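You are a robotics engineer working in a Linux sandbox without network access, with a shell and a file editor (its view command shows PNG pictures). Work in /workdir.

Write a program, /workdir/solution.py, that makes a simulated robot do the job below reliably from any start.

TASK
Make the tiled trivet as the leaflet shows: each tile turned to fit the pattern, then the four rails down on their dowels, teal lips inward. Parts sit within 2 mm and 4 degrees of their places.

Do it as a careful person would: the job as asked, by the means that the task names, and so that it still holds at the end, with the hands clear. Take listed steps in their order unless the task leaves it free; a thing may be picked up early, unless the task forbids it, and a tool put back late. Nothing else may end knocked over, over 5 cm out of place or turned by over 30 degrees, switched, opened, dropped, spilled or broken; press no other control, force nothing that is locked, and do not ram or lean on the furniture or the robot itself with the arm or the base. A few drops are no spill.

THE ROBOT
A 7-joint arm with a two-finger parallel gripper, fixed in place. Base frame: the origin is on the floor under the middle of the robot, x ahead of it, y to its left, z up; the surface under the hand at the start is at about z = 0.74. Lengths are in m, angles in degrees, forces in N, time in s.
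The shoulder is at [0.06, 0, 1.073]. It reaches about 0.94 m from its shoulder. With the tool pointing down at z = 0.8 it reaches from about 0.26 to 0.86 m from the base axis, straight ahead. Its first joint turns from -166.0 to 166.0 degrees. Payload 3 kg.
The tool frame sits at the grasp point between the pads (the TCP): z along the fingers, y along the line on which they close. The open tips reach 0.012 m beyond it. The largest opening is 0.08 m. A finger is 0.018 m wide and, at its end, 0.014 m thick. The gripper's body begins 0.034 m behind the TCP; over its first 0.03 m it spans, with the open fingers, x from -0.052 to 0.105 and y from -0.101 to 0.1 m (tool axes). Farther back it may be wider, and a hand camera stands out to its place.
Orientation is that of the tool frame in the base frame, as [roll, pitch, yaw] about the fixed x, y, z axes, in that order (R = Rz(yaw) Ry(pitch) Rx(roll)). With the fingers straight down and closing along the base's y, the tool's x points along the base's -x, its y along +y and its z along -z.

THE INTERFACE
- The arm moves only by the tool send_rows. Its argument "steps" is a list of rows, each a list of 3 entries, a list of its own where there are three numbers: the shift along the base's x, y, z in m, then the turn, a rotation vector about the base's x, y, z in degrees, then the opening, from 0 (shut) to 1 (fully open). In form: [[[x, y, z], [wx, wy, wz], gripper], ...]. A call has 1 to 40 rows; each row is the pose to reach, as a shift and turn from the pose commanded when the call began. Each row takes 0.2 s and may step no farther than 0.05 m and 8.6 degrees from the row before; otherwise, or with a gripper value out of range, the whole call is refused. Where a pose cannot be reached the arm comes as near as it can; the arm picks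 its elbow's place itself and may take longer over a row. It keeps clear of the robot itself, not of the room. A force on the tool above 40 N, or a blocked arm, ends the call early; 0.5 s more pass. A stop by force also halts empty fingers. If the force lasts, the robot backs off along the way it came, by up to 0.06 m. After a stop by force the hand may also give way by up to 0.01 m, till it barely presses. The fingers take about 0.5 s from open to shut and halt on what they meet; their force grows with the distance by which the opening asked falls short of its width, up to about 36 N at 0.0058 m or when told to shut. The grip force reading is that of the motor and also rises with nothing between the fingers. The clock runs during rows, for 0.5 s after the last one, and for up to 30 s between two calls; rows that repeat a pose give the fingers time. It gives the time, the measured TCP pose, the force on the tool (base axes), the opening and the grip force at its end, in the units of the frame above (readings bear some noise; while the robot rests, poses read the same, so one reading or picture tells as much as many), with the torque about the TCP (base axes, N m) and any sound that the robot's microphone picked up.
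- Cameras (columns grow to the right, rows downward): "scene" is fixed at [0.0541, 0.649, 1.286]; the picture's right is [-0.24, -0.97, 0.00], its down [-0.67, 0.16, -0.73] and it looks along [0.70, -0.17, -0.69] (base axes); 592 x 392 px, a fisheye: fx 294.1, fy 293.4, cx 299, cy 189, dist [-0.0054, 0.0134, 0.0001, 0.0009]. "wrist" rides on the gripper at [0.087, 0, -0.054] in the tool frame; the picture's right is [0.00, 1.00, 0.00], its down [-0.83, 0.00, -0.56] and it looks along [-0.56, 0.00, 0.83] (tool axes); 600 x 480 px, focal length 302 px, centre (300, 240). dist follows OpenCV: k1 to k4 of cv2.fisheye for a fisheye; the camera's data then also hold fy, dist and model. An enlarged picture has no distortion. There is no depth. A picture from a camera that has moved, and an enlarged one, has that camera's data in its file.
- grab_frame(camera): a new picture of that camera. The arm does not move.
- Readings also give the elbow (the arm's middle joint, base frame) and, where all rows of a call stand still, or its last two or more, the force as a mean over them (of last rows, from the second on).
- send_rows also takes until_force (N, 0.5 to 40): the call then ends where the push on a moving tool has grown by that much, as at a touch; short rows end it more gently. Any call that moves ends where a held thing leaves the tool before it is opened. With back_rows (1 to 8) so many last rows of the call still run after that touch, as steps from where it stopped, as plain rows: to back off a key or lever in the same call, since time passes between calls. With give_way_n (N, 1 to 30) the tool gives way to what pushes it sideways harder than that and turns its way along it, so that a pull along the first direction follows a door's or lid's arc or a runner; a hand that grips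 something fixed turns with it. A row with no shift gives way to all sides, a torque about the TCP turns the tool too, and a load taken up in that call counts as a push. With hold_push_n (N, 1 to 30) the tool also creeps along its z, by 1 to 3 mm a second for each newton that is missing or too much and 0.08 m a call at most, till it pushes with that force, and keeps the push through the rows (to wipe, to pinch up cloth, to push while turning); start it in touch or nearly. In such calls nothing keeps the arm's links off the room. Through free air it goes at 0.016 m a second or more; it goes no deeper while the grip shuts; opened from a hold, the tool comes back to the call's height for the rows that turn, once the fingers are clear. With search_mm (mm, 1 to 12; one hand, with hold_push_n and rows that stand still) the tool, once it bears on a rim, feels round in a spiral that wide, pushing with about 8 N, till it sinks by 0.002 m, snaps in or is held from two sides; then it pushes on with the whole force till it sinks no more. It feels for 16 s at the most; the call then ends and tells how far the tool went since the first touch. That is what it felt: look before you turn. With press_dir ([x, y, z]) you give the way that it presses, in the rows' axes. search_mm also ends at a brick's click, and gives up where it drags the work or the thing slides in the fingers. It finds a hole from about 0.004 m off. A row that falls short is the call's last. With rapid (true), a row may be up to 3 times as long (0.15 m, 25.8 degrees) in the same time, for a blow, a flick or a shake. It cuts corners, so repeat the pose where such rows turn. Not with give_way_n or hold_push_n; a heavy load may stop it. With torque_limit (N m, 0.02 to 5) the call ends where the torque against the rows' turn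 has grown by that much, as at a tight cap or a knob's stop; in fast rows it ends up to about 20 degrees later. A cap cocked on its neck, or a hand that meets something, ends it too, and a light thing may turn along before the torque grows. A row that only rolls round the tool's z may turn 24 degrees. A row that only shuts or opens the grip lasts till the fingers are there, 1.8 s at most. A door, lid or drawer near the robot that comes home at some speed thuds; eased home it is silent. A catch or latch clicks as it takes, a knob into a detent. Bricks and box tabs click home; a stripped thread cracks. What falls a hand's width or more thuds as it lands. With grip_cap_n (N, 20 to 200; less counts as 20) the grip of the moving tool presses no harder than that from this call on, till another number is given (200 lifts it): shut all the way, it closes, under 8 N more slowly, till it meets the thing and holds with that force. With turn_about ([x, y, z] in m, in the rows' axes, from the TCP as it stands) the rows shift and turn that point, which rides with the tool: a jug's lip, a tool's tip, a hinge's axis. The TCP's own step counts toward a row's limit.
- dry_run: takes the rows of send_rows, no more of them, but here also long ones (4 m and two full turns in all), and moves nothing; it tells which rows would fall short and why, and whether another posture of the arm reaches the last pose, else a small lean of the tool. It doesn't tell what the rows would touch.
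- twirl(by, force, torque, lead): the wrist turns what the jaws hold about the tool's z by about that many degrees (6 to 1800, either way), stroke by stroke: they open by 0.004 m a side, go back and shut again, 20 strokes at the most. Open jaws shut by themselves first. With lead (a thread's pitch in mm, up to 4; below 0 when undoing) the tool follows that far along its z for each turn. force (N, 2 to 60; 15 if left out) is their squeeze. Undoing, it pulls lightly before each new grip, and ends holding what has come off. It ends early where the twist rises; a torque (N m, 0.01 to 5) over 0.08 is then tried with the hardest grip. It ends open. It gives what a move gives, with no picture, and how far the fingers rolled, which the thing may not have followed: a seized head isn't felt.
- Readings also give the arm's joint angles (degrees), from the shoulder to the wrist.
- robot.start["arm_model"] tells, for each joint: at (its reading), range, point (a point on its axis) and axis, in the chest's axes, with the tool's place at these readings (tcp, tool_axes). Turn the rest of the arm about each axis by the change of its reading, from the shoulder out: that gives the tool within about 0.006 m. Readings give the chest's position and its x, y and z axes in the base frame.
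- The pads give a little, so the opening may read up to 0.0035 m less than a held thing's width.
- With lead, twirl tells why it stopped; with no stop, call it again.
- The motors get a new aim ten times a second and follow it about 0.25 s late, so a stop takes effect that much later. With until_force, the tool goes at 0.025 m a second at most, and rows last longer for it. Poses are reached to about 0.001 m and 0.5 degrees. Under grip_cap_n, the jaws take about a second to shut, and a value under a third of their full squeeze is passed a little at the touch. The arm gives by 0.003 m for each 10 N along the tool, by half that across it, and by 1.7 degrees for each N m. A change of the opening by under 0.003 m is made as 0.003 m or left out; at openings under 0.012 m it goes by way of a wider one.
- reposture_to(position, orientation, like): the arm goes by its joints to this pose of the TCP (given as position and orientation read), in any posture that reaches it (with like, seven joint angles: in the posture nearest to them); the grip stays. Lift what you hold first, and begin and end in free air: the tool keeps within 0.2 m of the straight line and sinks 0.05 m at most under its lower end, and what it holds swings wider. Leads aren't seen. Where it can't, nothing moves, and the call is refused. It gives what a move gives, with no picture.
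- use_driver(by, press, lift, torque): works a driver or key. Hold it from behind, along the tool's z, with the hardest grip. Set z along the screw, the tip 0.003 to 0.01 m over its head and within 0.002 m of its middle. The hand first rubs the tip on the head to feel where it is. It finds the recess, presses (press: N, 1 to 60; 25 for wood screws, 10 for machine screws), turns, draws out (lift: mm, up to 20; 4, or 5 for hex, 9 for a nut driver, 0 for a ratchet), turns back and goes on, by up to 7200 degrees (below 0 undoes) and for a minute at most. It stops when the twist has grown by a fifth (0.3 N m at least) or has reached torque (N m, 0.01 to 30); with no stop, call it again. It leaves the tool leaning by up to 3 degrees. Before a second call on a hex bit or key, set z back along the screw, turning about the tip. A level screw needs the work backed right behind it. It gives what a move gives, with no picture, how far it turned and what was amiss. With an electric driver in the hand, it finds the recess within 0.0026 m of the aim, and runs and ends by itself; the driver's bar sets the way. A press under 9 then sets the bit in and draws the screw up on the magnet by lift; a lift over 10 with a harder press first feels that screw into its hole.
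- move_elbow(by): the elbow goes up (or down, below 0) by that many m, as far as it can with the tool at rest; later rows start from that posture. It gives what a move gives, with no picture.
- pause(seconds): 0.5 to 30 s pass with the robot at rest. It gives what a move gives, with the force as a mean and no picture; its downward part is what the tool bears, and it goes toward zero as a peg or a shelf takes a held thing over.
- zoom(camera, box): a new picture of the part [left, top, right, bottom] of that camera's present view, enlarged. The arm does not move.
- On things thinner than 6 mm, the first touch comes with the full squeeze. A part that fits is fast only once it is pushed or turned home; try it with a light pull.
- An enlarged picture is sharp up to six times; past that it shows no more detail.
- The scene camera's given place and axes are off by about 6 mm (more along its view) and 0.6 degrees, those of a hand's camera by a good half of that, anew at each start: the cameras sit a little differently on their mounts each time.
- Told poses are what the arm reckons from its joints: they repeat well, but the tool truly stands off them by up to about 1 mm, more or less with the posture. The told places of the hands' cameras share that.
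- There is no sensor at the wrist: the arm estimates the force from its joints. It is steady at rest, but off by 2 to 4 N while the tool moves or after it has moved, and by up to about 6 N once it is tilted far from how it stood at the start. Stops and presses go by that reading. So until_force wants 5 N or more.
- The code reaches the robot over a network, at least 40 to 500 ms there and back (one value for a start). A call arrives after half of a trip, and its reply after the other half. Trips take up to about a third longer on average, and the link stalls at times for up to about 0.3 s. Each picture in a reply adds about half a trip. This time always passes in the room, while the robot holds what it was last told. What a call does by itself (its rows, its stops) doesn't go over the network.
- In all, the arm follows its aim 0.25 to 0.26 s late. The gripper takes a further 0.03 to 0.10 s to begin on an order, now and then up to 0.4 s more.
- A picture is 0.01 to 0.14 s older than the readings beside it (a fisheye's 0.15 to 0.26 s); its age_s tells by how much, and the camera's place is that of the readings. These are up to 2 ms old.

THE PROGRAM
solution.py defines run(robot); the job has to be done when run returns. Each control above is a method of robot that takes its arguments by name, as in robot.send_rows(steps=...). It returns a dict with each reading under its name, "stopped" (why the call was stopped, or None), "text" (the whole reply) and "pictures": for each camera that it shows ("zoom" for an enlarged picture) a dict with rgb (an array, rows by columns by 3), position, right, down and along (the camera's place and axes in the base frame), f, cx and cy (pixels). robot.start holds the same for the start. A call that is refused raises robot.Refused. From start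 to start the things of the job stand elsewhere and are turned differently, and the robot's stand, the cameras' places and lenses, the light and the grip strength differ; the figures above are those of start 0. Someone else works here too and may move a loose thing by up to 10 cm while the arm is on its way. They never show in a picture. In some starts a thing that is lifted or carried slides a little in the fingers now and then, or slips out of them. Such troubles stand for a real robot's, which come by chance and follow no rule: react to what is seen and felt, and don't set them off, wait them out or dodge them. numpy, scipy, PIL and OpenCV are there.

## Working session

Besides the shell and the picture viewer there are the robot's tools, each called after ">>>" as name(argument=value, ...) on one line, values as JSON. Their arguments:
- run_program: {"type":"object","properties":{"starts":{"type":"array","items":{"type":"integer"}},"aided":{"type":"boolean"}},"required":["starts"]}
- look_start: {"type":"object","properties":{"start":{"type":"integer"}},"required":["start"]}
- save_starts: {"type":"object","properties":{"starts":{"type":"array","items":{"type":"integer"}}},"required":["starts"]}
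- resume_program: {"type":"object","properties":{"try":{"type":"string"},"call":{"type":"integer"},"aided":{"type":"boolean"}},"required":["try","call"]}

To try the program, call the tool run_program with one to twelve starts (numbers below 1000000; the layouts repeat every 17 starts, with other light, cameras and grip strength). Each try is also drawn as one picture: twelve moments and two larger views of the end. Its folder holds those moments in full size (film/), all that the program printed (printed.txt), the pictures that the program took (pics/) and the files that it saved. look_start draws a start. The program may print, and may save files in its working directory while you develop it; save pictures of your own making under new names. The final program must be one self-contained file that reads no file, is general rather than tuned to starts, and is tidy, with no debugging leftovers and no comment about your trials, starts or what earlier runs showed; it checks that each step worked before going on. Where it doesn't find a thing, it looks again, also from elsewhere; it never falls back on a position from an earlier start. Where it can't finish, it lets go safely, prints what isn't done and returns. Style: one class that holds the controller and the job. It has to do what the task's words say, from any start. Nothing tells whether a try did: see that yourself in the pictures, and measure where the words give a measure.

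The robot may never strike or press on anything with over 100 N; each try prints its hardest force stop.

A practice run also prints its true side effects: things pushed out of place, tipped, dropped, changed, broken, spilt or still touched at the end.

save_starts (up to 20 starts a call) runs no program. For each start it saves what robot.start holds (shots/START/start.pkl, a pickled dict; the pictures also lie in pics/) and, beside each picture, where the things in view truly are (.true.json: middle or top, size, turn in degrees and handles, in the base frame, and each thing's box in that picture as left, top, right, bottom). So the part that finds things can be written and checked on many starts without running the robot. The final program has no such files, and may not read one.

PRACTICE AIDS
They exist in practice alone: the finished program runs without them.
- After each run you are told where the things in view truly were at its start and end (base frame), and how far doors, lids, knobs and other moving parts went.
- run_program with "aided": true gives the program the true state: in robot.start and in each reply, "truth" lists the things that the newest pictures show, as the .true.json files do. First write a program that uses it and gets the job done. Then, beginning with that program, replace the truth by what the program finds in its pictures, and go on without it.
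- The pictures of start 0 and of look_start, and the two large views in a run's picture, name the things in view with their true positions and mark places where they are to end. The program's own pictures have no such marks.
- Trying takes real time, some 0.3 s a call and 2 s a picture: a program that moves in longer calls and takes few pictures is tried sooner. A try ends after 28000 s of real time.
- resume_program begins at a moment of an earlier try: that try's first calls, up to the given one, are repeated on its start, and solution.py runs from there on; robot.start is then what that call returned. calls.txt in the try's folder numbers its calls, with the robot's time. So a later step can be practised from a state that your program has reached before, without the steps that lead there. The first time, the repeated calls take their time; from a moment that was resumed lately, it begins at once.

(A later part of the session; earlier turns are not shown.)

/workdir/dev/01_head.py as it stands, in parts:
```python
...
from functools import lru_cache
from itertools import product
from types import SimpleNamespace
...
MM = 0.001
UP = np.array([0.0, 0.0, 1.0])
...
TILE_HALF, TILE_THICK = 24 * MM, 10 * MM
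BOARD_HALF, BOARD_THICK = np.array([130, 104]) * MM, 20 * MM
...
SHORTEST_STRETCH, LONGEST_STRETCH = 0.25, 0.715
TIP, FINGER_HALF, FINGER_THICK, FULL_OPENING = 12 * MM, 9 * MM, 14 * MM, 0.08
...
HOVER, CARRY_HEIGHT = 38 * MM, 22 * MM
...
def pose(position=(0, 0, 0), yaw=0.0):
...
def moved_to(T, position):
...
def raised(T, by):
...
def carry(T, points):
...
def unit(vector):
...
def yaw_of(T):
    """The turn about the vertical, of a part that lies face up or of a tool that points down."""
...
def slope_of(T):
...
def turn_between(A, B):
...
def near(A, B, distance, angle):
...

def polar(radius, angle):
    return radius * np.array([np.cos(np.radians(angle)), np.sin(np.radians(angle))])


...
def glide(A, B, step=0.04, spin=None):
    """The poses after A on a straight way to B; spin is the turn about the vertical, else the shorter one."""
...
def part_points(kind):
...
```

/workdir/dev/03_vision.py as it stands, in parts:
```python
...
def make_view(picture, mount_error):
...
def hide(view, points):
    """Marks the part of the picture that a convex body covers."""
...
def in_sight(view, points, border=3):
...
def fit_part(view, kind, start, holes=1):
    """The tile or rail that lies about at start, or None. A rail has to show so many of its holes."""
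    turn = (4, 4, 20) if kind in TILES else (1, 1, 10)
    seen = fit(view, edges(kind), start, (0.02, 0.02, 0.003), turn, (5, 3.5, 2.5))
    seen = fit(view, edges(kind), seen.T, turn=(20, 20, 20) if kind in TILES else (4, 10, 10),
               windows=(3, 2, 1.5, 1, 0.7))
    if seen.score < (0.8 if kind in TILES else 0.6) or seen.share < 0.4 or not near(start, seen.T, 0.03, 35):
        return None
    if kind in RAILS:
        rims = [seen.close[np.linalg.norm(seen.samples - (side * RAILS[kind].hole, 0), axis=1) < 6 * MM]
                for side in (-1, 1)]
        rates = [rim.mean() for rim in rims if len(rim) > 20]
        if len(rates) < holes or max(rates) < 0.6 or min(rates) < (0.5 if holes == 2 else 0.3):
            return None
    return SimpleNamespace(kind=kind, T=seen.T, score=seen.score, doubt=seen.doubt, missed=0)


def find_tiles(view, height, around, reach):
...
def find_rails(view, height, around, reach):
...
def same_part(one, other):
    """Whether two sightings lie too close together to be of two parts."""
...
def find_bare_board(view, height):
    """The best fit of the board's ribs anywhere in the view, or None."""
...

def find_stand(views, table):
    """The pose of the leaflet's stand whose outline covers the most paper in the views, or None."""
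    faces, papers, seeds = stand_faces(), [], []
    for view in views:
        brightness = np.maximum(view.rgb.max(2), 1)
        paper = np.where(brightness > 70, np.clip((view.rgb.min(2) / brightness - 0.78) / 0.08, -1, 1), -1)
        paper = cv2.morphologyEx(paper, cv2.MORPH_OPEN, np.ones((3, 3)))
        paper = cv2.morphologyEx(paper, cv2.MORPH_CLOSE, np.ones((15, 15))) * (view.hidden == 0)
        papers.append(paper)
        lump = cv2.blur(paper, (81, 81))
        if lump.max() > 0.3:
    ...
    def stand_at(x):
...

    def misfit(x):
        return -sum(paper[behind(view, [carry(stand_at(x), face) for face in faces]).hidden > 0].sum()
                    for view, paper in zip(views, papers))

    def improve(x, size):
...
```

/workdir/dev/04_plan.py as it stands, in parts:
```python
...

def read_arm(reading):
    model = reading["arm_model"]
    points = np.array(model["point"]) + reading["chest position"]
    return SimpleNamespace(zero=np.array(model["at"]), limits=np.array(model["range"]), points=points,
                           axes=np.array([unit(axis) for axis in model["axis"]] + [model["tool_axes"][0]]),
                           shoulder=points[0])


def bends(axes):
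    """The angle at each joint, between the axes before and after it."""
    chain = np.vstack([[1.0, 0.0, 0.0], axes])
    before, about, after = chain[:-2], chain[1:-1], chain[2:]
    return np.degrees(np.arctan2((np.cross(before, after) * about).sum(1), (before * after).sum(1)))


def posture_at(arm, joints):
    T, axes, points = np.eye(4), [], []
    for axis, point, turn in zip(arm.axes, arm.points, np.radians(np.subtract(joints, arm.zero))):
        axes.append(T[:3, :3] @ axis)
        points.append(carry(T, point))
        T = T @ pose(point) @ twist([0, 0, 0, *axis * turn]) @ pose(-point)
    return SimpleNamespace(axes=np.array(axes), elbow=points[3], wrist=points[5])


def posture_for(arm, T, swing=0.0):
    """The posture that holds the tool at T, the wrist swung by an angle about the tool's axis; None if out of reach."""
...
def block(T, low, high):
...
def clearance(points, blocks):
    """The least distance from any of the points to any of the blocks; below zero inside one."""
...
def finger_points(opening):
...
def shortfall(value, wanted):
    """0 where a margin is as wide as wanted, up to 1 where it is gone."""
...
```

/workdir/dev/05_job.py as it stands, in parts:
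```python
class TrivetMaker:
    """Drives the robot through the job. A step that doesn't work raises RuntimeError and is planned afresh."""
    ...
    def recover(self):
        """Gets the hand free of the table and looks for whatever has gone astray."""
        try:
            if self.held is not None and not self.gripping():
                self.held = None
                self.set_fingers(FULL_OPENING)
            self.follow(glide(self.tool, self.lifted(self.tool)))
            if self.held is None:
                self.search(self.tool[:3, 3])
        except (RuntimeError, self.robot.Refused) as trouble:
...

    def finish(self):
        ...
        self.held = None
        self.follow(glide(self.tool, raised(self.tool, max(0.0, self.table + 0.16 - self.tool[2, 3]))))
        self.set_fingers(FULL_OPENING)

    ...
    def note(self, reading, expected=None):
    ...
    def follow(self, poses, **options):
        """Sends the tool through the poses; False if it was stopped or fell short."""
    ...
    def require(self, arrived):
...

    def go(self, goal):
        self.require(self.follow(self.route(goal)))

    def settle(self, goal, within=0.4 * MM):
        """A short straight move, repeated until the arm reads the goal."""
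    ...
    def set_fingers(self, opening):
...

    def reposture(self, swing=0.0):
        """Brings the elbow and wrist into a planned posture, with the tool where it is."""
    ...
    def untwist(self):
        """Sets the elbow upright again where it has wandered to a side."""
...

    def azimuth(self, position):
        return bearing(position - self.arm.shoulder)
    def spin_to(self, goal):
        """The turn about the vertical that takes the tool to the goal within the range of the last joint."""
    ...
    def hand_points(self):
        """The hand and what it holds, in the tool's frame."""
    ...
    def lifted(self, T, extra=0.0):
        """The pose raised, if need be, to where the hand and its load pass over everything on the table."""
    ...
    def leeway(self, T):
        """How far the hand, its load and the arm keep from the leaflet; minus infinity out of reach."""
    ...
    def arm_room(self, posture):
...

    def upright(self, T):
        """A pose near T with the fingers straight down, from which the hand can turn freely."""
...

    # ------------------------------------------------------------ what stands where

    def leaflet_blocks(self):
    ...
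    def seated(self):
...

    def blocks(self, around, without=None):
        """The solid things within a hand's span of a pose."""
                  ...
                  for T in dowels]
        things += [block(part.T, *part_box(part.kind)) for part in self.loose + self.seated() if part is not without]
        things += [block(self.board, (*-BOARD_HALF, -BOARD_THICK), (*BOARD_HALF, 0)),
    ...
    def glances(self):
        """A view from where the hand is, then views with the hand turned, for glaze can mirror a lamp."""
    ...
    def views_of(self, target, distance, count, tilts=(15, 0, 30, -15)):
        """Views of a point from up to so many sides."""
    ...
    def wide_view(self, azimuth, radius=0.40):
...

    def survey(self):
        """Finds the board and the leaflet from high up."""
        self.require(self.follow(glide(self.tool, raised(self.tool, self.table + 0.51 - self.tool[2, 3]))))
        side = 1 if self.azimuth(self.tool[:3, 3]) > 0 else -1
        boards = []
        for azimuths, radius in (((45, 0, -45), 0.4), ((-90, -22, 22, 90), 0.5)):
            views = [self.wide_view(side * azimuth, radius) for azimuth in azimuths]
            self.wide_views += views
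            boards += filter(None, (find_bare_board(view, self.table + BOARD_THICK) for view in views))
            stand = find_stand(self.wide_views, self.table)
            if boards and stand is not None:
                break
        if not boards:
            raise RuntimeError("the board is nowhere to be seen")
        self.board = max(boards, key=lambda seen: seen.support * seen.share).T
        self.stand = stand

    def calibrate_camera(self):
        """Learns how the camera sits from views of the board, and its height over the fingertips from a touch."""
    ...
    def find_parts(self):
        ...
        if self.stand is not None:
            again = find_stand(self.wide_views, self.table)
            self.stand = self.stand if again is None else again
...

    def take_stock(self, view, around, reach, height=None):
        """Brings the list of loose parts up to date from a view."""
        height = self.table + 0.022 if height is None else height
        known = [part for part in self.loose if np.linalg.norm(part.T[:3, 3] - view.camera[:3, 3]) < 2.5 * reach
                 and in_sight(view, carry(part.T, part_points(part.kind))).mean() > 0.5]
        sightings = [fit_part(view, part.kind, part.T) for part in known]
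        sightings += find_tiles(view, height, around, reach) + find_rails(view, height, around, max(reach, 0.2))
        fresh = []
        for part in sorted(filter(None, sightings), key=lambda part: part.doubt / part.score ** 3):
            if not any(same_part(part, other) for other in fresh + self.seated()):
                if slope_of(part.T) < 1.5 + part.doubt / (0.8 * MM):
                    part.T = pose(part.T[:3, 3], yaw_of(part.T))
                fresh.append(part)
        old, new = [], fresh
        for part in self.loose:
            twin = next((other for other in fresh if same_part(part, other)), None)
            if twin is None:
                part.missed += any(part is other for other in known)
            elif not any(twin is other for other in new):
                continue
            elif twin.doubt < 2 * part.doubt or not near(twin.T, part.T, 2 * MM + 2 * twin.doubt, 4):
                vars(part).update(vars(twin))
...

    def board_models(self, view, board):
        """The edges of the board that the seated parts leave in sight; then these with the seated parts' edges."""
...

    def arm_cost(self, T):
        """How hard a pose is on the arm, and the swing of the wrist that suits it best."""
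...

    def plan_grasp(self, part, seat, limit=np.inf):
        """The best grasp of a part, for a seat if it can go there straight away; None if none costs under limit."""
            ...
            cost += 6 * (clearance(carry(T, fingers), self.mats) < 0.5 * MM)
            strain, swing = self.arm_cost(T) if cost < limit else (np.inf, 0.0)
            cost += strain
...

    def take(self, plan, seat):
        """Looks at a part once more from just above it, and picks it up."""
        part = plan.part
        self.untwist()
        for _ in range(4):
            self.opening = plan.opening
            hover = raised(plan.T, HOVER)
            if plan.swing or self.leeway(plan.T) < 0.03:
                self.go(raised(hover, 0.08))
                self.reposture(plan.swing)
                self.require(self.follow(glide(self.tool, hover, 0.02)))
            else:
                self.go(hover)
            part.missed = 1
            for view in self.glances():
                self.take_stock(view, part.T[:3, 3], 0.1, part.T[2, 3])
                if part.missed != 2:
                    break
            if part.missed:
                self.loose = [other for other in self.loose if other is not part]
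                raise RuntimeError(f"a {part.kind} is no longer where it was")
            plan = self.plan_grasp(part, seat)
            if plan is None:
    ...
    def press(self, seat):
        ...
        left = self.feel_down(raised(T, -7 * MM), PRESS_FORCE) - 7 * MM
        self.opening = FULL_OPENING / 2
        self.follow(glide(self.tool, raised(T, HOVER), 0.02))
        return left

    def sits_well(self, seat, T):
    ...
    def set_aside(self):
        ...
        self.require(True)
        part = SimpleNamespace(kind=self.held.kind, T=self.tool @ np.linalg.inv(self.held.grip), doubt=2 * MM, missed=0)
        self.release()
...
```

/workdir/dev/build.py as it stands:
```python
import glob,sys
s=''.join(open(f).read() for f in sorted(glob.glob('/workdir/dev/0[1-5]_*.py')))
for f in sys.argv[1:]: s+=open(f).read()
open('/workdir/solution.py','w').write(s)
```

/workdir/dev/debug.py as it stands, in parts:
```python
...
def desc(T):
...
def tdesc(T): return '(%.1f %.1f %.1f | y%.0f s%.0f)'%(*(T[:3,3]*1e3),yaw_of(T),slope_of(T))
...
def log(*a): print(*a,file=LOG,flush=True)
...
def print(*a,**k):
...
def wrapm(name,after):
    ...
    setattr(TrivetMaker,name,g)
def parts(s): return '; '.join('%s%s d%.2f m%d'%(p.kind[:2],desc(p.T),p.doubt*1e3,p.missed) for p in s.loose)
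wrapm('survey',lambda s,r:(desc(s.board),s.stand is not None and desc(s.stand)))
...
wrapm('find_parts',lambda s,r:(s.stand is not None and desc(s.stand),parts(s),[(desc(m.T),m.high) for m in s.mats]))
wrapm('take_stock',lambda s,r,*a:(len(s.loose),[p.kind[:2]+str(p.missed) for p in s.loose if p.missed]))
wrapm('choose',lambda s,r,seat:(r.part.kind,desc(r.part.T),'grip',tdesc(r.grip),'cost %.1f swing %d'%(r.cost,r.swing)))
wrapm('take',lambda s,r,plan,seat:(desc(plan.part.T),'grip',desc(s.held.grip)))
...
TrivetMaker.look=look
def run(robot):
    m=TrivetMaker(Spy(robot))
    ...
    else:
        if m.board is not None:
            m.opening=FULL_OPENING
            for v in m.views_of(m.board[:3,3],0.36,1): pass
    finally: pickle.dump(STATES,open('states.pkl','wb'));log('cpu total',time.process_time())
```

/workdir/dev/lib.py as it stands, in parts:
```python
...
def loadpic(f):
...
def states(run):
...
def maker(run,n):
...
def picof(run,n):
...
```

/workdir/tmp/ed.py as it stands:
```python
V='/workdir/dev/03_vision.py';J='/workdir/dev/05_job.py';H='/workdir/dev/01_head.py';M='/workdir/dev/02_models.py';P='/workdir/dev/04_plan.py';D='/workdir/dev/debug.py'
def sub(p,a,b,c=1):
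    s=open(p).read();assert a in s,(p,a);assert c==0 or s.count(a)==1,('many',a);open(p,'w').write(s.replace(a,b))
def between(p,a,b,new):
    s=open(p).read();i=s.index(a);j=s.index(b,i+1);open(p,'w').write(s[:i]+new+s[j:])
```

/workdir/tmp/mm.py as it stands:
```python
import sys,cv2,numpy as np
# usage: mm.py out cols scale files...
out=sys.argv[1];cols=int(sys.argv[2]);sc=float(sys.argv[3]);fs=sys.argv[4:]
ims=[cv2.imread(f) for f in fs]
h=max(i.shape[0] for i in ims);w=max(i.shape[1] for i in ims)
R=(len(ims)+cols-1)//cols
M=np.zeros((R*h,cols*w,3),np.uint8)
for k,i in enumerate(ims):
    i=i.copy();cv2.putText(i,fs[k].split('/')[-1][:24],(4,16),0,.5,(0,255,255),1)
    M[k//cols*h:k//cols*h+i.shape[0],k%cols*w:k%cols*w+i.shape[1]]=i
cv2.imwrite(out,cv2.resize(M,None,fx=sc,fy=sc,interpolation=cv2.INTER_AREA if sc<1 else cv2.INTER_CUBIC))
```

```bash
cd /workdir && cat > tmp/e1.py <<'E'
exec(open('tmp/ed.py').read())
between(P,'def read_arm(','def bends(','''def read_arm(reading):
    model = reading["arm_model"]
    points = np.array(model["point"]) + reading["chest position"]
    tool = pose(np.add(model["tcp"], reading["chest position"]))
    tool[:3, :3] = Rotation.from_matrix(np.transpose(model["tool_axes"])).as_matrix()
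    return SimpleNamespace(zero=np.array(model["at"]), limits=np.array(model["range"]), points=points, tool=tool,
                           axes=np.array([unit(axis) for axis in model["axis"]] + [tool[:3, 0]]), shoulder=points[0])


''')
sub(P,'''    return SimpleNamespace(axes=np.array(axes), elbow=points[3], wrist=points[5])
''','''    return SimpleNamespace(axes=np.array(axes), elbow=points[3], wrist=points[5], tool=T @ arm.tool)


def joints_near(arm, T, like):
    """The joint angles nearest to like that hold the tool at T, or None."""
    def errors(joints):
        tool = posture_at(arm, joints).tool
        return np.concatenate([(tool - T)[:3, 3] / MM, turn_between(T, tool) * 5, (joints - like) / 30])

    low, high = arm.limits.T + [[3], [-3]]
    result = least_squares(errors, np.clip(like, low + 1, high - 1), bounds=(low, high), xtol=1e-5)
    return result.x if np.abs(result.fun[:6]).max() < 1 else None
''')
between(J,'    def go(self, goal):','    def settle(','''    def go(self, goal, swing=None):
        """Takes the tool to a goal: by rows if it can, but by the joints if the arm is to arrive with a given swing."""
        way = self.route(goal) if swing is None and not self.twisted() else None
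        if way is None or not self.follow(way):
            self.require(way is None or not self.met_something())
            self.go_by_joints(goal, swing or 0.0)
        self.require(True)

    def go_by_joints(self, goal, swing):
        """Lifts the hand, turns the joints to the planned posture above the goal, and comes down to it."""
        posture = posture_for(self.arm, goal, swing)
        for extra in (0.03, 0.08, 0.16, 0.3) if posture else ():
            self.rise(extra)
            start, above = self.reading["joint angles"], self.lifted(goal, extra)
            joints = joints_near(self.arm, above, posture.joints)
            if joints is not None and self.sweep_room(start, joints) > min(0.02, self.arm_room(posture)):
                legs = np.linspace(start, joints, int(np.abs(joints - start).max() / 80) + 2)
                for like in legs[1:-1]:
                    self.reposture(posture_at(self.arm, like).tool, like)
                self.reposture(above, joints)
                self.require(self.follow(glide(self.tool, goal, 0.02)))
                return
        raise RuntimeError("there is no free way to go")

    def reposture(self, T, like):
        angles = Rotation.from_matrix(T[:3, :3]).as_euler("xyz", degrees=True)
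        self.note(self.robot.reposture_to(position=T[:3, 3].tolist(), orientation=angles.tolist(), like=like.tolist()))
        self.require(not self.reading["stopped"])

    def rise(self, extra=0.0):
        T = self.lifted(self.tool, extra)
        if T[2, 3] > self.tool[2, 3] + MM:
            self.require(self.follow(glide(self.tool, T, 0.02)) or not self.met_something())

    def met_something(self):
        return any(word in (self.reading["stopped"] or "") for word in ("force", "blocked"))

''')
between(J,'    def reposture(self, swing=0.0):','    def azimuth(','''    def twisted(self):
        """Whether the arm stands far from the posture that routes are planned with."""
        planned = posture_for(self.arm, self.tool)
        return (planned is None or np.linalg.norm(planned.elbow - self.reading["elbow"]) > 0.09
                or np.abs(planned.joints - self.reading["joint angles"])[4:].max() > 40)

''')
between(J,'    def upright(self, T):','    # ------------------------------------------------------------ what stands where','''    def sweep_room(self, start, end):
        """The least room that the arm, the hand and its load have while the joints turn evenly from start to end."""
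        things = self.leaflet_blocks() + [block(pose(self.table * UP), (-2, -2, -1), (2, 2, BOARD_THICK + CARRY_HEIGHT))]
        points = self.hand_points()
        return min(min(clearance(carry(posture.tool, points), things), self.arm_room(posture))
                   for posture in (posture_at(self.arm, joints) for joints in np.linspace(start, end, 41)[1:]))

    def ways_to(self, goal):
        """Ways to the goal, the plainest first: up, across with the turn made on the way or at one end, down."""
        spin = self.spin_to(goal)
        hubs = [None] if self.board is None else [None, self.board[:3, 3]]
        for extra, hub, early in product((0.0, 0.05), hubs, (None, True, False)):
            start, end = self.lifted(self.tool, extra), self.lifted(goal, extra)
            if hub is not None:
                position = np.array([hub[0], hub[1], max(start[2, 3], end[2, 3])])
            else:
                position = {None: (start + end)[:3, 3] / 2, True: start[:3, 3], False: end[:3, 3]}[early]
            if early is None:
                turning = glide(start, end, np.inf, spin)
                halfway = moved_to(turning[(len(turning) - 1) // 2], position)
                done = spin * ((len(turning) - 1) // 2 + 1) / len(turning)
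            else:
                halfway, done = moved_to(end if early else start, position), spin * early
            across = glide(start, halfway, spin=done) + glide(halfway, end, spin=spin - done)
            way = glide(self.tool, start, 0.02) + [self.lifted(T) for T in across] + glide(end, goal, 0.02)
            yield [T for before, T in zip([self.tool] + way, way) if not near(before, T, 0.05 * MM, 0.01)] or [goal]

    def route(self, goal):
        """The plainest way that keeps clear of the leaflet and within reach, or None."""
        wanted = np.clip(min(self.leeway(self.tool), self.leeway(goal)) - 2 * MM, 3 * MM, 0.025)
        return next((way for way in self.ways_to(goal) if all(self.leeway(T) > wanted for T in way)), None)

''')
between(J,'    def arm_cost(self, T):','    def plan_grasp(','''    def strain(self, posture):
        """How hard a posture is on the arm: for being near the leaflet, the end of its reach or a joint's limit."""
        if posture is None or posture.spare < 8 or abs(posture.swivel) > 65:
            return np.inf
        room = self.arm_room(posture)
        return np.inf if room < 3 * MM else (8 * shortfall(room, 0.03) + 3 * shortfall(posture.spare, 25)
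                                             + 4 * shortfall(LONGEST_STRETCH - posture.stretch, 0.012))

    def arm_cost(self, T):
        """The least strain at a pose, and the swing of the wrist that gives it; None for a swing that is free."""
        upright = posture_for(self.arm, T)
        if upright is None or self.arm_room(upright) > 0.03:
            return self.strain(upright), None if slope_of(T) < 25 else 0
        return min((self.strain(posture_for(self.arm, T, swing)) + abs(swing) / 25, swing)
                   for swing in range(-100, 101, 5))

''')
sub(J,"if cost < limit else (np.inf, 0.0)","if cost < limit else (np.inf, None)")
sub(J,'''        self.untwist()
        for _ in range(4):
            self.opening = plan.opening
            hover = raised(plan.T, HOVER)
            if plan.swing or self.leeway(plan.T) < 0.03:
                self.go(raised(hover, 0.08))
                self.reposture(plan.swing)
                self.require(self.follow(glide(self.tool, hover, 0.02)))
            else:
                self.go(hover)
            part.missed = 1
            for view in self.glances():
                self.take_stock(view, part.T[:3, 3], 0.1, part.T[2, 3])
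                if part.missed != 2:
                    break
            if part.missed:
                self.loose = [other for other in self.loose if other is not part]
                raise RuntimeError(f"a {part.kind} is no longer where it was")
''','''        for _ in range(4):
            self.opening = plan.opening
            self.go(raised(plan.T, HOVER), plan.swing)
            if not self.find_again(part):
                raise RuntimeError(f"a {part.kind} is no longer where it was")
''')
sub(J,'''    def take(self, plan, seat):''','''    def find_again(self, part):
        """Measures a loose part from close by; False, and it is forgotten, if it isn't there."""
        for view in islice(self.glances(), 3):
            part.missed = 1
            self.take_stock(view, part.T[:3, 3], 0.1, part.T[2, 3])
            if not part.missed:
                return True
        self.loose = [other for other in self.loose if other is not part]
        return False

    def take(self, plan, seat):''')
sub(H,"from itertools import product","from itertools import islice, product")
sub(J,'''                part.missed += any(part is other for other in known)
''','''                part.missed += bool(in_sight(view, carry(part.T, part_points(part.kind))).all() and around is not None
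                                    and np.abs(part.T[:2, 3] - around[:2]).max() < reach - TILE_HALF)
''')
sub(J,'''        self.opening = FULL_OPENING / 2
        self.follow(glide(self.tool, raised(T, HOVER), 0.02))
''','''        self.follow(glide(self.tool, raised(T, HOVER), 0.02))
        self.set_fingers(FULL_OPENING / 2)
''')
sub(J,"            self.follow(glide(self.tool, self.lifted(self.tool)))\n","            self.rise()\n")
sub(J,"        self.follow(glide(self.tool, raised(self.tool, max(0.0, self.table + 0.16 - self.tool[2, 3]))))\n","        self.follow(glide(self.tool, self.lifted(self.tool, 0.1)))\n")
E
python tmp/e1.py; grep -h "stopped\|Stopped\|force" runs/016_start0/log.txt | grep -v "until_force': [0-9]*} -> .* w0.0[0-9]* *$" | cut -c1-330 | head -20; grep -ho "w0\.[0-9]* [a-zA-Z].*" runs/01[2-6]*/log.txt | sed 's/[0-9.]\+/N/g' | sort | uniq -c
```

```text
   #24 t54 send_rows n20 d[ -0.2   0.3 -36.2] w[-0.2  0.   0. ] g0.00 {'until_force': 7} -> [563.5 497.9 772.4] q[ 27  54  22  85 -25  45  11] F[-0.1, 1.8, 0.7] w0.0000 stopped in row 14: the force on the tool changed by as much as was asked; the commanded pose now lies on the r 
   #286 t556 send_rows n3 d[-1.1 -0.7 37.8] w[0.1 0.1 0.1] g0.50  -> [481.5 451.6 787.1] q[ 61  38 -14 111  16  33  81] F[0.9, 2.0, -0.3] w0.0221 stopped in row 2: the force on the tool passed its limit at 40 N (the readings are from after the stop); the c 
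   #300 t580 send_rows n6 d[-0.5 -0.4 -7.7] w[-0.1 -0.1 -0.1] g0.00 {'until_force': 7} -> [624.7 560.4 788.7] q[ 36  72  18  47 -19  62 -84] F[-0.7, 0.0, 2.0] w0.0301 stopped in row 6: the force on the tool changed by as much as was asked; the commanded pose now lies on the ro 
   #304 t589 send_rows n11 d[ -0.1   0.  -18.9] w[ 0.1 -0.1  0. ] g0.00 {'until_force': 15} -> [614.2 586.7 788.3] q[44 66  5 58 -6 46  2] F[0.5, 0.1, 2.2] w0.0000 stopped in row 11: the force on the tool changed by as much as was asked; the commanded pose now lies on the r 
      8 wN stopped in row N: the force on the tool changed by as much as was asked; the commanded pose now lies on the r 
      7 wN stopped in row N: the force on the tool changed by as much as was asked; the commanded pose now lies on the ro 
      1 wN stopped in row N: the force on the tool passed its limit at N N (the readings are from after the stop); the c 
      3 wN stopped in row N: the held thing left the tool; the commanded pose is now the measured one 
```

```bash
cd /workdir && cat > tmp/e2.py <<'E'
exec(open('tmp/ed.py').read())
between(J,'    def met_something(self):','    def settle(','')
sub(J,'''            self.require(way is None or not self.met_something())
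''','''            self.require(way is None or not self.reading["stopped"])
''')
sub(J,"or not self.met_something())",'or not self.reading["stopped"])')
between(J,'    def take_stock(','    def board_models(','''    def take_stock(self, view, around, reach, height=None):
        """Brings the list of loose parts up to date from a view, and gives those that the view shows."""
        height = self.table + 0.022 if height is None else height
        sightings = [fit_part(view, part.kind, part.T) for part in self.loose
                     if np.linalg.norm(part.T[:3, 3] - view.camera[:3, 3]) < 2.5 * reach]
        sightings += find_tiles(view, height, around, reach) + find_rails(view, height, around, max(reach, 0.2))
        shown = []
        for part in sorted(filter(None, sightings), key=lambda part: part.doubt / part.score ** 3):
            if any(same_part(part, other) for other in shown + self.seated()):
                continue
            if slope_of(part.T) < 1.5 + part.doubt / (0.8 * MM):
                part.T = pose(part.T[:3, 3], yaw_of(part.T))
            twins = [other for other in without(self.loose, shown) if same_part(part, other)]
            known = next((twin for twin in twins if twin.kind == part.kind), part)
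            if part.doubt < 2 * known.doubt or not near(part.T, known.T, 2 * MM + 2 * part.doubt, 4 + part.doubt / MM):
                vars(known).update(vars(part))
            self.loose = without(self.loose, twins) + [known]
            shown.append(known)
        return shown

''')
between(J,'    def find_again(','    def take(','''    def find_again(self, part):
        """Measures a loose part from close by; False, and it is forgotten, if it isn't there."""
        for view in islice(self.glances(), 3):
            if any(other is part for other in self.take_stock(view, part.T[:3, 3], 0.1, part.T[2, 3])):
                return True
        self.loose = without(self.loose, [part])
        return False

''')
sub(J,"        self.loose = [other for other in self.loose if other is not part]\n","        self.loose = without(self.loose, [part])\n")
sub(J,", doubt=2 * MM, missed=0)",", doubt=2 * MM)")
sub(V,", doubt=seen.doubt, missed=0)",", doubt=seen.doubt)")
sub(J,"def blocks(self, around, without=None):","def blocks(self, around, apart=None):")
sub(J,"if part is not without]","if part is not apart]")
sub(H,'''def polar(radius, angle):''','''def without(things, unwanted):
    return [thing for thing in things if not any(thing is other for other in unwanted)]


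def polar(radius, angle):''')
sub(V,'''def find_stand(views, table):
    """The pose of the leaflet's stand whose outline covers the most paper in the views, or None."""
''','''def find_stand(views, table, work):
    """The pose of the leaflet's stand that faces the work and covers the most paper in the views, or None."""
''')
sub(V,'''    def misfit(x):
''','''    def misfit(x):
        if carry(np.linalg.inv(stand_at(x)), work)[0] < 0:
            return 0.0
''')
between(J,'    def survey(self):','    def calibrate_camera(','''    def survey(self):
        """Finds the board and the leaflet from high up."""
        self.require(self.follow(glide(self.tool, raised(self.tool, self.table + 0.51 - self.tool[2, 3]))))
        side = 1 if self.azimuth(self.tool[:3, 3]) > 0 else -1
        boards = []
        for azimuths, radius in (((45, 0, -45), 0.4), ((-90, -22, 22, 90), 0.5)):
            views = [self.wide_view(side * azimuth, radius) for azimuth in azimuths]
            self.wide_views += views
            boards += filter(None, (find_bare_board(view, self.table + BOARD_THICK) for view in views))
            if boards:
                self.board = max(boards, key=lambda seen: seen.support * seen.share).T
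                self.stand = find_stand(self.wide_views, self.table, self.board[:3, 3])
                if self.stand is not None:
                    return
        if not boards:
            raise RuntimeError("the board is nowhere to be seen")

''')
sub(J,"again = find_stand(self.wide_views, self.table)","again = find_stand(self.wide_views, self.table, self.board[:3, 3])")
sub(D,"'%s%s d%.2f m%d'%(p.kind[:2],desc(p.T),p.doubt*1e3,p.missed)","'%s%s d%.2f'%(p.kind[:2],desc(p.T),p.doubt*1e3)")
sub(D,"(len(s.loose),[p.kind[:2]+str(p.missed) for p in s.loose if p.missed])","(len(s.loose),len(r))")
sub(D,"'cost %.1f swing %d'%(r.cost,r.swing)","'cost %.1f swing %s'%(r.cost,r.swing)")
sub(D,"""        if m.board is not None:
            m.opening=FULL_OPENING
            for v in m.views_of(m.board[:3,3],0.36,1): pass
""","""        try:
            m.opening=FULL_OPENING
            for v in m.views_of(m.board[:3,3],0.36,1): pass
        except Exception: log(traceback.format_exc())
""")
sub(D,"def run(robot):","""_note=TrivetMaker.note
def note(s,reading,*a):
    _note(s,reading,*a)
    if getattr(s,'stand',None) is not None:
        p=posture_at(s.arm,reading['joint angles']);r=s.arm_room(p);h=clearance(carry(s.tool,s.hand_points()),s.leaflet_blocks())
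        if min(r,h)<.025: log('   ROOM arm %.0f hand %.0f'%(r*1e3,h*1e3))
TrivetMaker.note=note
wrapm('go_by_joints',lambda s,r,g,sw:(tdesc(g),sw))
wrapm('sweep_room',lambda s,r,a,b:(round(r*1e3),np.round(b)))
def run(robot):""")
E
python tmp/e2.py; python dev/build.py dev/debug.py; cat > tmp/b2.py <<'E'
exec(open('/workdir/dev/lib.py').read())
for run in ('015_start13','016_start0','016_start1','016_start2'):
    S=states(run);ns=list(S)
    m,v=maker(run,ns[15]);views=[make_view(loadpic(picof(run,n)),m.mount) for n in ns[:3]]
    for v,n in zip(views,ns):
        T=pickle.loads(S[n]['state'])['tool']
        for pts in finger_points(round(S[n]['reading']['grip_width'],3)): hide(v,carry(T,pts))
    t=time.time();print(run,desc(find_stand(views,m.table,m.board[:3,3])),time.time()-t)
import pickle
st=pickle.load(open('shots/1/start.pkl','rb'));arm=read_arm(st)
m,v=maker('016_start1',153);m.arm=arm
p=posture_at(arm,m.reading['joint angles']);print(desc(p.tool),desc(m.tool))
t=time.time();q=joints_near(arm,raised(m.tool,.08),np.array(m.reading['joint angles']));print(q,m.reading['joint angles'],time.time()-t)
t=time.time();print(m.sweep_room([-40,42,21,86,-17,55,-174],q),time.time()-t)
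E
python tmp/b2.py
```

```text
015_start13 (441.3 -275.6 740.1) rp 0.0 0.0 yaw 0.03 2.184696674346924
016_start0 (609.3 84.6 740.4) rp 0.0 0.0 yaw 45.59 2.3959078788757324
016_start1 (439.0 -375.9 740.4) rp 0.0 0.0 yaw 0.27 1.7270281314849854
016_start2 (440.9 -373.3 740.7) rp 0.0 0.0 yaw 0.46 1.9008746147155762
(841.4 -362.6 794.1) rp 179.9 -44.7 yaw -6.72 (841.9 -363.3 794.8) rp -179.9 -44.7 yaw -6.85
[-18.19570331  60.96629381  -8.13743987  65.40734724  61.14337179  18.20289687 114.2054111 ] [-20.2, 71.6, -4.6, 57.1, 63.1, 15.2, 110.1] 0.12120842933654785
0.04962693228807184 0.0522463321685791
```

>>> run_program(starts=[35,36,38,43])

```text
start 35: the program ran to its end; ended at 620 s after 346 calls; force stops 0; side effects: none; picture: runs/017_start35/film.png
truly, at the start (base frame, m): blue tile middle [0.496, -0.388, 0.754], turned 2.0 degrees; green tile middle [0.652, -0.31, 0.754], turned 0.0 degrees; green tile middle [0.652, -0.232, 0.754], turned 177.0 degrees; blue tile middle [0.574, -0.232, 0.754], turned 180.0 degrees; green tile middle [0.86, -0.365, 0.745], turned 83.0 degrees; yellow tile middle [0.574, -0.388, 0.754], turned -2.0 degrees; yellow tile middle [0.704, -0.417, 0.754], turned 24.0 degrees; green tile middle [0.73, -0.31, 0.754], turned -2.0 degrees; blue tile middle [0.574, -0.31, 0.754], turned 93.0 degrees; green tile middle [0.496, -0.232, 0.754], turned 88.0 degrees; green tile middle [0.73, -0.232, 0.754], turned -177.0 degrees; blue tile middle [0.496, -0.31, 0.754], turned -178.0 degrees; long rail middle [0.634, 0.184, 0.756], turned -172.0 degrees; long rail middle [0.618, 0.303, 0.756], turned -172.0 degrees; short rail middle [0.626, 0.244, 0.756], turned -172.0 degrees; short rail middle [0.61, 0.362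, 0.756], turned -172.0 degrees
truly, at the end (base frame, m): blue tile middle [0.752, 0.058, 0.765], turned -180.0 degrees; green tile middle [0.7, 0.058, 0.765], turned -179.0 degrees; green tile middle [0.649, -0.046, 0.765], turned -89.0 degrees; blue tile middle [0.648, 0.057, 0.765], turned -89.0 degrees; green tile middle [0.753, 0.007, 0.765], turned 90.0 degrees; yellow tile middle [0.701, -0.046, 0.765], turned 0.0 degrees; yellow tile middle [0.701, 0.006, 0.765], turned -179.0 degrees; green tile middle [0.702, -0.098, 0.765], turned 1.0 degrees; blue tile middle [0.65, -0.098, 0.765], turned 1.0 degrees; green tile middle [0.753, -0.045, 0.765], turned 91.0 degrees; green tile middle [0.649, 0.006, 0.765], turned -90.0 degrees; blue tile middle [0.754, -0.098, 0.765], turned 91.0 degrees; long rail middle [0.613, -0.021, 0.767], turned -89.0 degrees; long rail middle [0.79, -0.019, 0.767], turned 91.0 degrees; short rail middle [0.702, -0.134, 0.767], turned 1.0 degrees; short rail middle [0.7, 0.095, 0.767], turned -179.0 degrees
yellow tile: a yellow tile doesn't lie still
yellow tile: in place
yellow tile: in place
green tile: in place
green tile: in place
green tile: a green tile is no longer where it was
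green tile: in place
green tile: in place
green tile: in place
green tile: in place
blue tile: in place
blue tile: in place
blue tile: in place
blue tile: in place
short rail: in place
short rail: in place
long rail: in place
long rail: in place
The trivet is made.

start 36: the program ran to its end; ended at 298 s after 170 calls; force stops 0; side effects: none; picture: runs/017_start36/film.png
truly, at the start (base frame, m): blue tile middle [0.493, -0.383, 0.754], turned 2.0 degrees; green tile middle [0.649, -0.305, 0.754], turned 0.0 degrees; green tile middle [0.649, -0.227, 0.754], turned 177.0 degrees; blue tile middle [0.571, -0.227, 0.754], turned 179.0 degrees; green tile middle [0.78, -0.368, 0.75], turned -3.0 degrees; yellow tile middle [0.571, -0.383, 0.754], turned -2.0 degrees; yellow tile middle [0.686, -0.417, 0.754], turned 137.0 degrees; green tile middle [0.727, -0.305, 0.754], turned -2.0 degrees; blue tile middle [0.571, -0.305, 0.754], turned 93.0 degrees; green tile middle [0.49, -0.185, 0.753], turned -140.0 degrees; green tile middle [0.724, -0.212, 0.754], turned -173.0 degrees; blue tile middle [0.489, -0.266, 0.754], turned 120.0 degrees; long rail middle [0.666, 0.176, 0.756], turned -171.0 degrees; long rail middle [0.646, 0.294, 0.756], turned -171.0 degrees; short rail middle [0.656, 0.235, 0.756], turned -171.0 degrees; short rail middle [0.636, 0.353, 0.756], turned -171.0 degrees
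truly, at the end (base frame, m): blue tile middle [0.493, -0.383, 0.754], turned 2.0 degrees; green tile middle [0.7, -0.098, 0.765], turned -1.0 degrees; green tile middle [0.7, 0.058, 0.765], turned -180.0 degrees; blue tile middle [0.571, -0.227, 0.754], turned 179.0 degrees; green tile middle [0.78, -0.368, 0.75], turned -3.0 degrees; yellow tile middle [0.7, -0.046, 0.765], turned 0.0 degrees; yellow tile middle [0.7, 0.006, 0.765], turned -180.0 degrees; green tile middle [0.648, -0.046, 0.765], turned -90.0 degrees; blue tile middle [0.571, -0.305, 0.754], turned 93.0 degrees; green tile middle [0.752, -0.047, 0.765], turned 90.0 degrees; green tile middle [0.648, 0.006, 0.765], turned -90.0 degrees; blue tile middle [0.489, -0.266, 0.754], turned 120.0 degrees; long rail middle [0.666, 0.176, 0.756], turned -171.0 degrees; long rail middle [0.646, 0.294, 0.756], turned -171.0 degrees; short rail middle [0.656, 0.235, 0.756], turned -171.0 degrees; short rail middle [0.636, 0.353, 0.756], turned -171.0 degrees
yellow tile: in place
yellow tile: in place
green tile: in place
green tile: in place
green tile: in place
green tile: in place
green tile: in place
green tile: none can be gripped
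green tile: none can be gripped
green tile: none can be gripped
green tile: none can be gripped
green tile: none can be gripped
green tile: none can be gripped
green tile: none can be gripped
green tile: none can be gripped
green tile: none can be gripped
green tile: none can be gripped
Stopped: a green tile could not be put in its place. Not in place: green tile, blue tile, blue tile, blue tile, blue tile, short rail, short rail, long rail, long rail

start 38: the program ran to its end; ended at 490 s after 260 calls; force stops 0; side effects: none; picture: runs/017_start38/film.png
truly, at the start (base frame, m): blue tile middle [0.61, 0.154, 0.753], turned 119.0 degrees; green tile middle [0.639, 0.349, 0.754], turned 45.0 degrees; green tile middle [0.593, 0.404, 0.754], turned -88.0 degrees; blue tile middle [0.529, 0.349, 0.754], turned -136.0 degrees; green tile middle [0.748, 0.525, 0.745], turned -97.0 degrees; yellow tile middle [0.639, 0.239, 0.754], turned 43.0 degrees; yellow tile middle [0.734, 0.269, 0.752], turned 3.0 degrees; green tile middle [0.72, 0.404, 0.754], turned -151.0 degrees; blue tile middle [0.584, 0.294, 0.754], turned 138.0 degrees; green tile middle [0.474, 0.294, 0.754], turned 133.0 degrees; green tile middle [0.639, 0.46, 0.754], turned -132.0 degrees; blue tile middle [0.529, 0.239, 0.754], turned -133.0 degrees; long rail middle [0.274, 0.697, 0.756], turned -137.0 degrees; long rail middle [0.192, 0.785, 0.756], turned -137.0 degrees; short rail middle [0.233, 0.741, 0.756], turned -137.0 degrees; short rail middle [0.152, 0.829, 0.756], turned -137.0 degrees
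truly, at the end (base frame, m): blue tile middle [0.61, 0.153, 0.753], turned 119.0 degrees; green tile middle [0.42, 0.642, 0.765], turned -135.0 degrees; green tile middle [0.457, 0.533, 0.765], turned -44.0 degrees; blue tile middle [0.495, 0.497, 0.765], turned 46.0 degrees; green tile middle [0.493, 0.644, 0.765], turned 136.0 degrees; yellow tile middle [0.494, 0.57, 0.765], turned 46.0 degrees; yellow tile middle [0.457, 0.607, 0.765], turned -134.0 degrees; green tile middle [0.532, 0.534, 0.765], turned 46.0 degrees; blue tile middle [0.383, 0.605, 0.765], turned -44.0 degrees; green tile middle [0.53, 0.607, 0.765], turned 136.0 degrees; green tile middle [0.421, 0.569, 0.765], turned -44.0 degrees; blue tile middle [0.566, 0.569, 0.767], turned 136.0 degrees; long rail middle [0.274, 0.697, 0.756], turned -137.0 degrees; long rail middle [0.192, 0.785, 0.756], turned -137.0 degrees; short rail middle [0.233, 0.741, 0.756], turned -137.0 degrees; short rail middle [0.152, 0.829, 0.756], turned -137.0 degrees
yellow tile: in place
yellow tile: in place
green tile: in place
green tile: in place
green tile: in place
green tile: in place
green tile: in place
green tile: in place
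blue tile: in place
blue tile: in place
blue tile: it didn't settle into its place
blue tile: none can be gripped
blue tile: none can be gripped
blue tile: none can be gripped
blue tile: none can be gripped
blue tile: none can be gripped
blue tile: none can be gripped
blue tile: none can be gripped
blue tile: none can be gripped
blue tile: none can be gripped
Stopped: a blue tile could not be put in its place. Not in place: blue tile, blue tile, short rail, short rail, long rail, long rail

start 43: the program ran to its end; ended at 483 s after 249 calls; force stops 0; side effects: none; picture: runs/017_start43/film.png
truly, at the start (base frame, m): blue tile middle [0.705, 0.074, 0.754], turned -44.0 degrees; green tile middle [0.73, 0.247, 0.754], turned -136.0 degrees; green tile middle [0.69, 0.299, 0.754], turned -138.0 degrees; blue tile middle [0.635, 0.243, 0.754], turned -136.0 degrees; green tile middle [0.907, 0.215, 0.751], turned 95.0 degrees; yellow tile middle [0.775, 0.116, 0.754], turned -62.0 degrees; yellow tile middle [0.8, 0.188, 0.754], turned 133.0 degrees; green tile middle [0.8, 0.299, 0.754], turned 43.0 degrees; blue tile middle [0.69, 0.188, 0.754], turned 138.0 degrees; green tile middle [0.58, 0.188, 0.754], turned 133.0 degrees; green tile middle [0.745, 0.354, 0.754], turned -132.0 degrees; blue tile middle [0.635, 0.133, 0.754], turned -133.0 degrees; long rail middle [0.41, 0.581, 0.756], turned -132.0 degrees; long rail middle [0.321, 0.662, 0.756], turned -132.0 degrees; short rail middle [0.408, 0.665, 0.756], turned 47.0 degrees; short rail middle [0.277, 0.702, 0.756], turned -132.0 degrees
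truly, at the end (base frame, m): blue tile middle [0.674, 0.462, 0.767], turned 135.0 degrees; green tile middle [0.528, 0.535, 0.765], turned -136.0 degrees; green tile middle [0.638, 0.424, 0.765], turned 45.0 degrees; blue tile middle [0.491, 0.498, 0.765], turned -45.0 degrees; green tile middle [0.601, 0.534, 0.765], turned 135.0 degrees; yellow tile middle [0.565, 0.498, 0.765], turned -135.0 degrees; yellow tile middle [0.602, 0.461, 0.765], turned 44.0 degrees; green tile middle [0.528, 0.461, 0.765], turned -45.0 degrees; blue tile middle [0.601, 0.387, 0.765], turned 45.0 degrees; green tile middle [0.638, 0.497, 0.765], turned 135.0 degrees; green tile middle [0.564, 0.425, 0.765], turned -45.0 degrees; blue tile middle [0.635, 0.133, 0.754], turned -133.0 degrees; long rail middle [0.41, 0.581, 0.756], turned -132.0 degrees; long rail middle [0.321, 0.662, 0.756], turned -132.0 degrees; short rail middle [0.408, 0.665, 0.756], turned 47.0 degrees; short rail middle [0.277, 0.702, 0.756], turned -132.0 degrees
yellow tile: in place
yellow tile: in place
green tile: in place
green tile: in place
green tile: in place
green tile: in place
green tile: in place
green tile: in place
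blue tile: in place
blue tile: in place
blue tile: it didn't settle into its place
blue tile: none can be gripped
blue tile: none can be gripped
blue tile: none can be gripped
blue tile: none can be gripped
blue tile: none can be gripped
blue tile: none can be gripped
blue tile: none can be gripped
blue tile: none can be gripped
blue tile: none can be gripped
Stopped: a blue tile could not be put in its place. Not in place: blue tile, blue tile, short rail, short rail, long rail, long rail
```

```bash
cd /workdir; for r in 017_start38 017_start43; do grep -B26 -A3 "didn't settle" runs/$r/log.txt | cut -c1-250; echo; done; grep -h ROOM runs/017*/log.txt | sort | uniq -c | sort -k4 -n | head -20
```

```text
take_stock (6, 2) cpu 0.9
   #208 t375 send_rows n3 d[ -0.2  -0.2 -25.9] w[ 0.  -0.  -0.1] g0.70  -> [529.2 238.5 778.7] q[  22   28    4  130   -5   22 -196] F[1.6, -0.2, 1.3] w0.0549  
   #209 t377 send_rows n8 d[ -0.2   0.1 -12.1] w[ 0.  -0.  -0.1] g0.70 {'until_force': 7} -> [529.  239.1 766.7] q[  20   30    6  130   -9   20 -194] F[1.2, -1.1, 0.5] w0.0549  
   #210 t379 send_rows n1 d[0. 0. 0.] w[0 0 0] g0.00  -> [528.9 239.1 766.5] q[  20   30    6  130   -9   20 -194] F[1.2, -1.0, 0.5] w0.0467  
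take ('(528.8 238.7 759.2 | 0.0 0.0 47.27)', 'grip', '(0.4 0.2 7.3 | 180.0 0.1 0.03)') cpu 2.7
   #211 t383 send_rows n16 d[ 36.6 329.4  32.5] w[ -0.    0.  -92.4] g0.00  -> [564.9 568.2 799. ] q[ 53  59  -7  67   8  54 -90] F[-0.5, -0.7, -0.5] w0.0467  
   #212 grab_frame
measure_grip (True, '(0.5 -0.2 7.3 | 179.8 0.1 0.12)') cpu 0.0
   boardfit score 0.86 support 0.80 n 73 doubt 0.25
measure_board (True, '(473.0 586.5 759.8 | 0.0 0.0 134.84)') cpu 0.0
take_stock (5, 0) cpu 0.7
   #213 t385 send_rows n2 d[ 0.  -0.7 -8.9] w[-0.2  0.   0. ] g0.00  -> [565.3 567.2 790.4] q[ 53  60  -7  67   8  54 -90] F[-0.4, -1.5, 0.3] w0.0467  
   #214 grab_frame
measure_grip (True, '(0.5 -0.2 7.3 | 179.8 0.1 0.11)') cpu 0.1
   boardfit score 1.00 support 0.96 n 48 doubt 0.25
   boardfit score 0.81 support 0.78 n 295 doubt 0.11
measure_board (True, '(472.9 587.0 759.8 | 0.0 0.0 134.83)') cpu 0.1
   #215 t386 send_rows n2 d[-0.3  0.8 -5.6] w[-0.2  0.   0. ] g0.00  -> [564.6 568.1 785. ] q[ 53  61  -7  66   7  54 -90] F[-2.1, -4.3, 2.4] w0.0467  
release at (-0.4 -0.1 8.0 | -0.1 -0.3 -0.04)
   #216 t387 send_rows n1 d[0. 0. 0.] w[0 0 0] g0.68  -> [565.4 568.5 785.1] q[ 53  61  -7  66   7  54 -90] F[0.0, -1.4, 1.3] w0.0547  
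   #217 t388 send_rows n3 d[-0.2 -0.4 37.8] w[0.2 0.1 0. ] g0.68  -> [564.9 567.6 822.9] q[ 53  56  -7  68   7  56 -90] F[0.6, 0.3, -0.1] w0.0547  
   #218 grab_frame
   boardfit score 0.69 support 0.67 n 91 doubt 1.03
   boardfit score 0.80 support 0.79 n 458 doubt 0.13
measure_board (True, '(475.2 588.0 759.5 | 0.0 0.0 135.69)') cpu 0.1
sits_well (np.False_, '(0.3 -1.8 2.4 | -4.2 -0.2 0.40)') cpu 0.0
>>> blue tile: it didn't settle into its place
   #219 t391 send_rows n4 d[-2.1  4.8 63.8] w[-10.4 -11.1   3.4] g0.68  -> [562.6 573.3 886.8] q[ 62  54 -16  66  -3  63 -85] F[0.0, -1.4, 0.3] w0.0547  
   #220 grab_frame
take_stock (6, 1) cpu 1.7

take ('(704.9 73.6 759.6 | 0.0 0.0 136.28)', 'grip', '(-0.6 -7.0 7.8 | -180.0 -10.0 90.12)') cpu 3.9
   #201 t376 send_rows n25 d[-38.9 348.8  33.4] w[  0.    0.  164.1] g0.00  -> [671.4 427.1 800.5] q[  12   56   29   83  -38   40 -155] F[1.6, -0.1, 1.4] w0.0472  
   #202 t377 send_rows n3 d[-3.6 31.7  0.2] w[-0.  -0.  14.9] g0.00  -> [667.5 459.  801. ] q[  12   60   33   78  -39   42 -169] F[-1.7, 2.8, -0.4] w0.0472  
   #203 grab_frame
measure_grip (True, '(0.5 -7.3 7.8 | -179.5 -10.1 89.89)') cpu 0.1
   boardfit score 1.00 support 0.94 n 20 doubt 0.70
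   boardfit score 0.66 support 0.65 n 235 doubt 0.10
measure_board (True, '(580.4 479.5 761.3 | 0.0 0.0 135.18)') cpu 0.1
take_stock (5, 0) cpu 1.1
   #204 t380 send_rows n2 d[ 0.1 -2.9 -8.7] w[ 0.2  0.4 -0.3] g0.00  -> [667.8 456.  792. ] q[  12   61   33   78  -39   42 -170] F[0.0, 3.0, -0.6] w0.0472  
   #205 grab_frame
measure_grip (True, '(0.5 -7.2 7.8 | -179.5 -10.2 89.88)') cpu 0.1
   boardfit score 1.00 support 0.97 n 17 doubt 0.70
   boardfit score 0.62 support 0.62 n 197 doubt 0.10
measure_board (True, '(580.2 479.7 761.6 | 0.0 0.0 135.18)') cpu 0.1
   #206 t381 send_rows n2 d[-0.1  0.1 -6.1] w[ 0.  -0.2  0.2] g0.00  -> [667.8 456.5 786.1] q[  12   62   33   78  -39   42 -170] F[0.7, 2.2, 1.2] w0.0472  
release at (-0.1 0.5 6.7 | 0.0 0.1 0.16)
   #207 t382 send_rows n1 d[0. 0. 0.] w[0 0 0] g0.69  -> [667.7 456.6 786. ] q[  12   62   33   78  -39   42 -170] F[0.0, 2.0, 1.3] w0.0552  
   #208 t384 send_rows n3 d[-0.2 -0.4 37.9] w[-0.1 -0.  -0.1] g0.69  -> [667.3 455.9 823.9] q[  11   58   34   80  -38   44 -170] F[-0.3, 2.1, 1.1] w0.0552  
   #209 grab_frame
   boardfit score 0.48 support 0.41 n 52 doubt 1.22
   boardfit score 0.16 support 0.15 n 391 doubt 0.26
   boardfit score 0.94 support 0.85 n 50 doubt 1.16
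   boardfit score 0.72 support 0.71 n 393 doubt 0.10
measure_board (True, '(583.5 477.8 761.1 | 0.0 0.0 134.95)') cpu 0.2
sits_well (np.False_, '(-0.9 0.2 1.9 | -0.1 4.0 0.12)') cpu 0.0
>>> blue tile: it didn't settle into its place
   #210 t386 send_rows n3 d[ 3.8  1.4 63.9] w[ 2.7 -4.  -8.5] g0.69  -> [670.9 457.4 887.7] q[  10   50   34   84  -37   41 -160] F[0.7, 0.3, -2.3] w0.0552  
   #211 grab_frame
take_stock (6, 1) cpu 1.7

      1    ROOM arm 8 hand 290
      1    ROOM arm 9 hand 290
      2    ROOM arm 14 hand 261
      2    ROOM arm 15 hand 154
      1    ROOM arm 18 hand 291
      1    ROOM arm 18 hand 292
      1    ROOM arm 22 hand 264
      1    ROOM arm 24 hand 160
      2    ROOM arm 25 hand 24
      2    ROOM arm 63 hand 16
      1    ROOM arm 70 hand 21
      2    ROOM arm 83 hand 13
      1    ROOM arm 89 hand 12
      1    ROOM arm 89 hand 13
      1    ROOM arm 89 hand 18
      2    ROOM arm 91 hand 12
      1    ROOM arm 92 hand 12
      1    ROOM arm 92 hand 13
      1    ROOM arm 95 hand 19
      1    ROOM arm 97 hand 17
```

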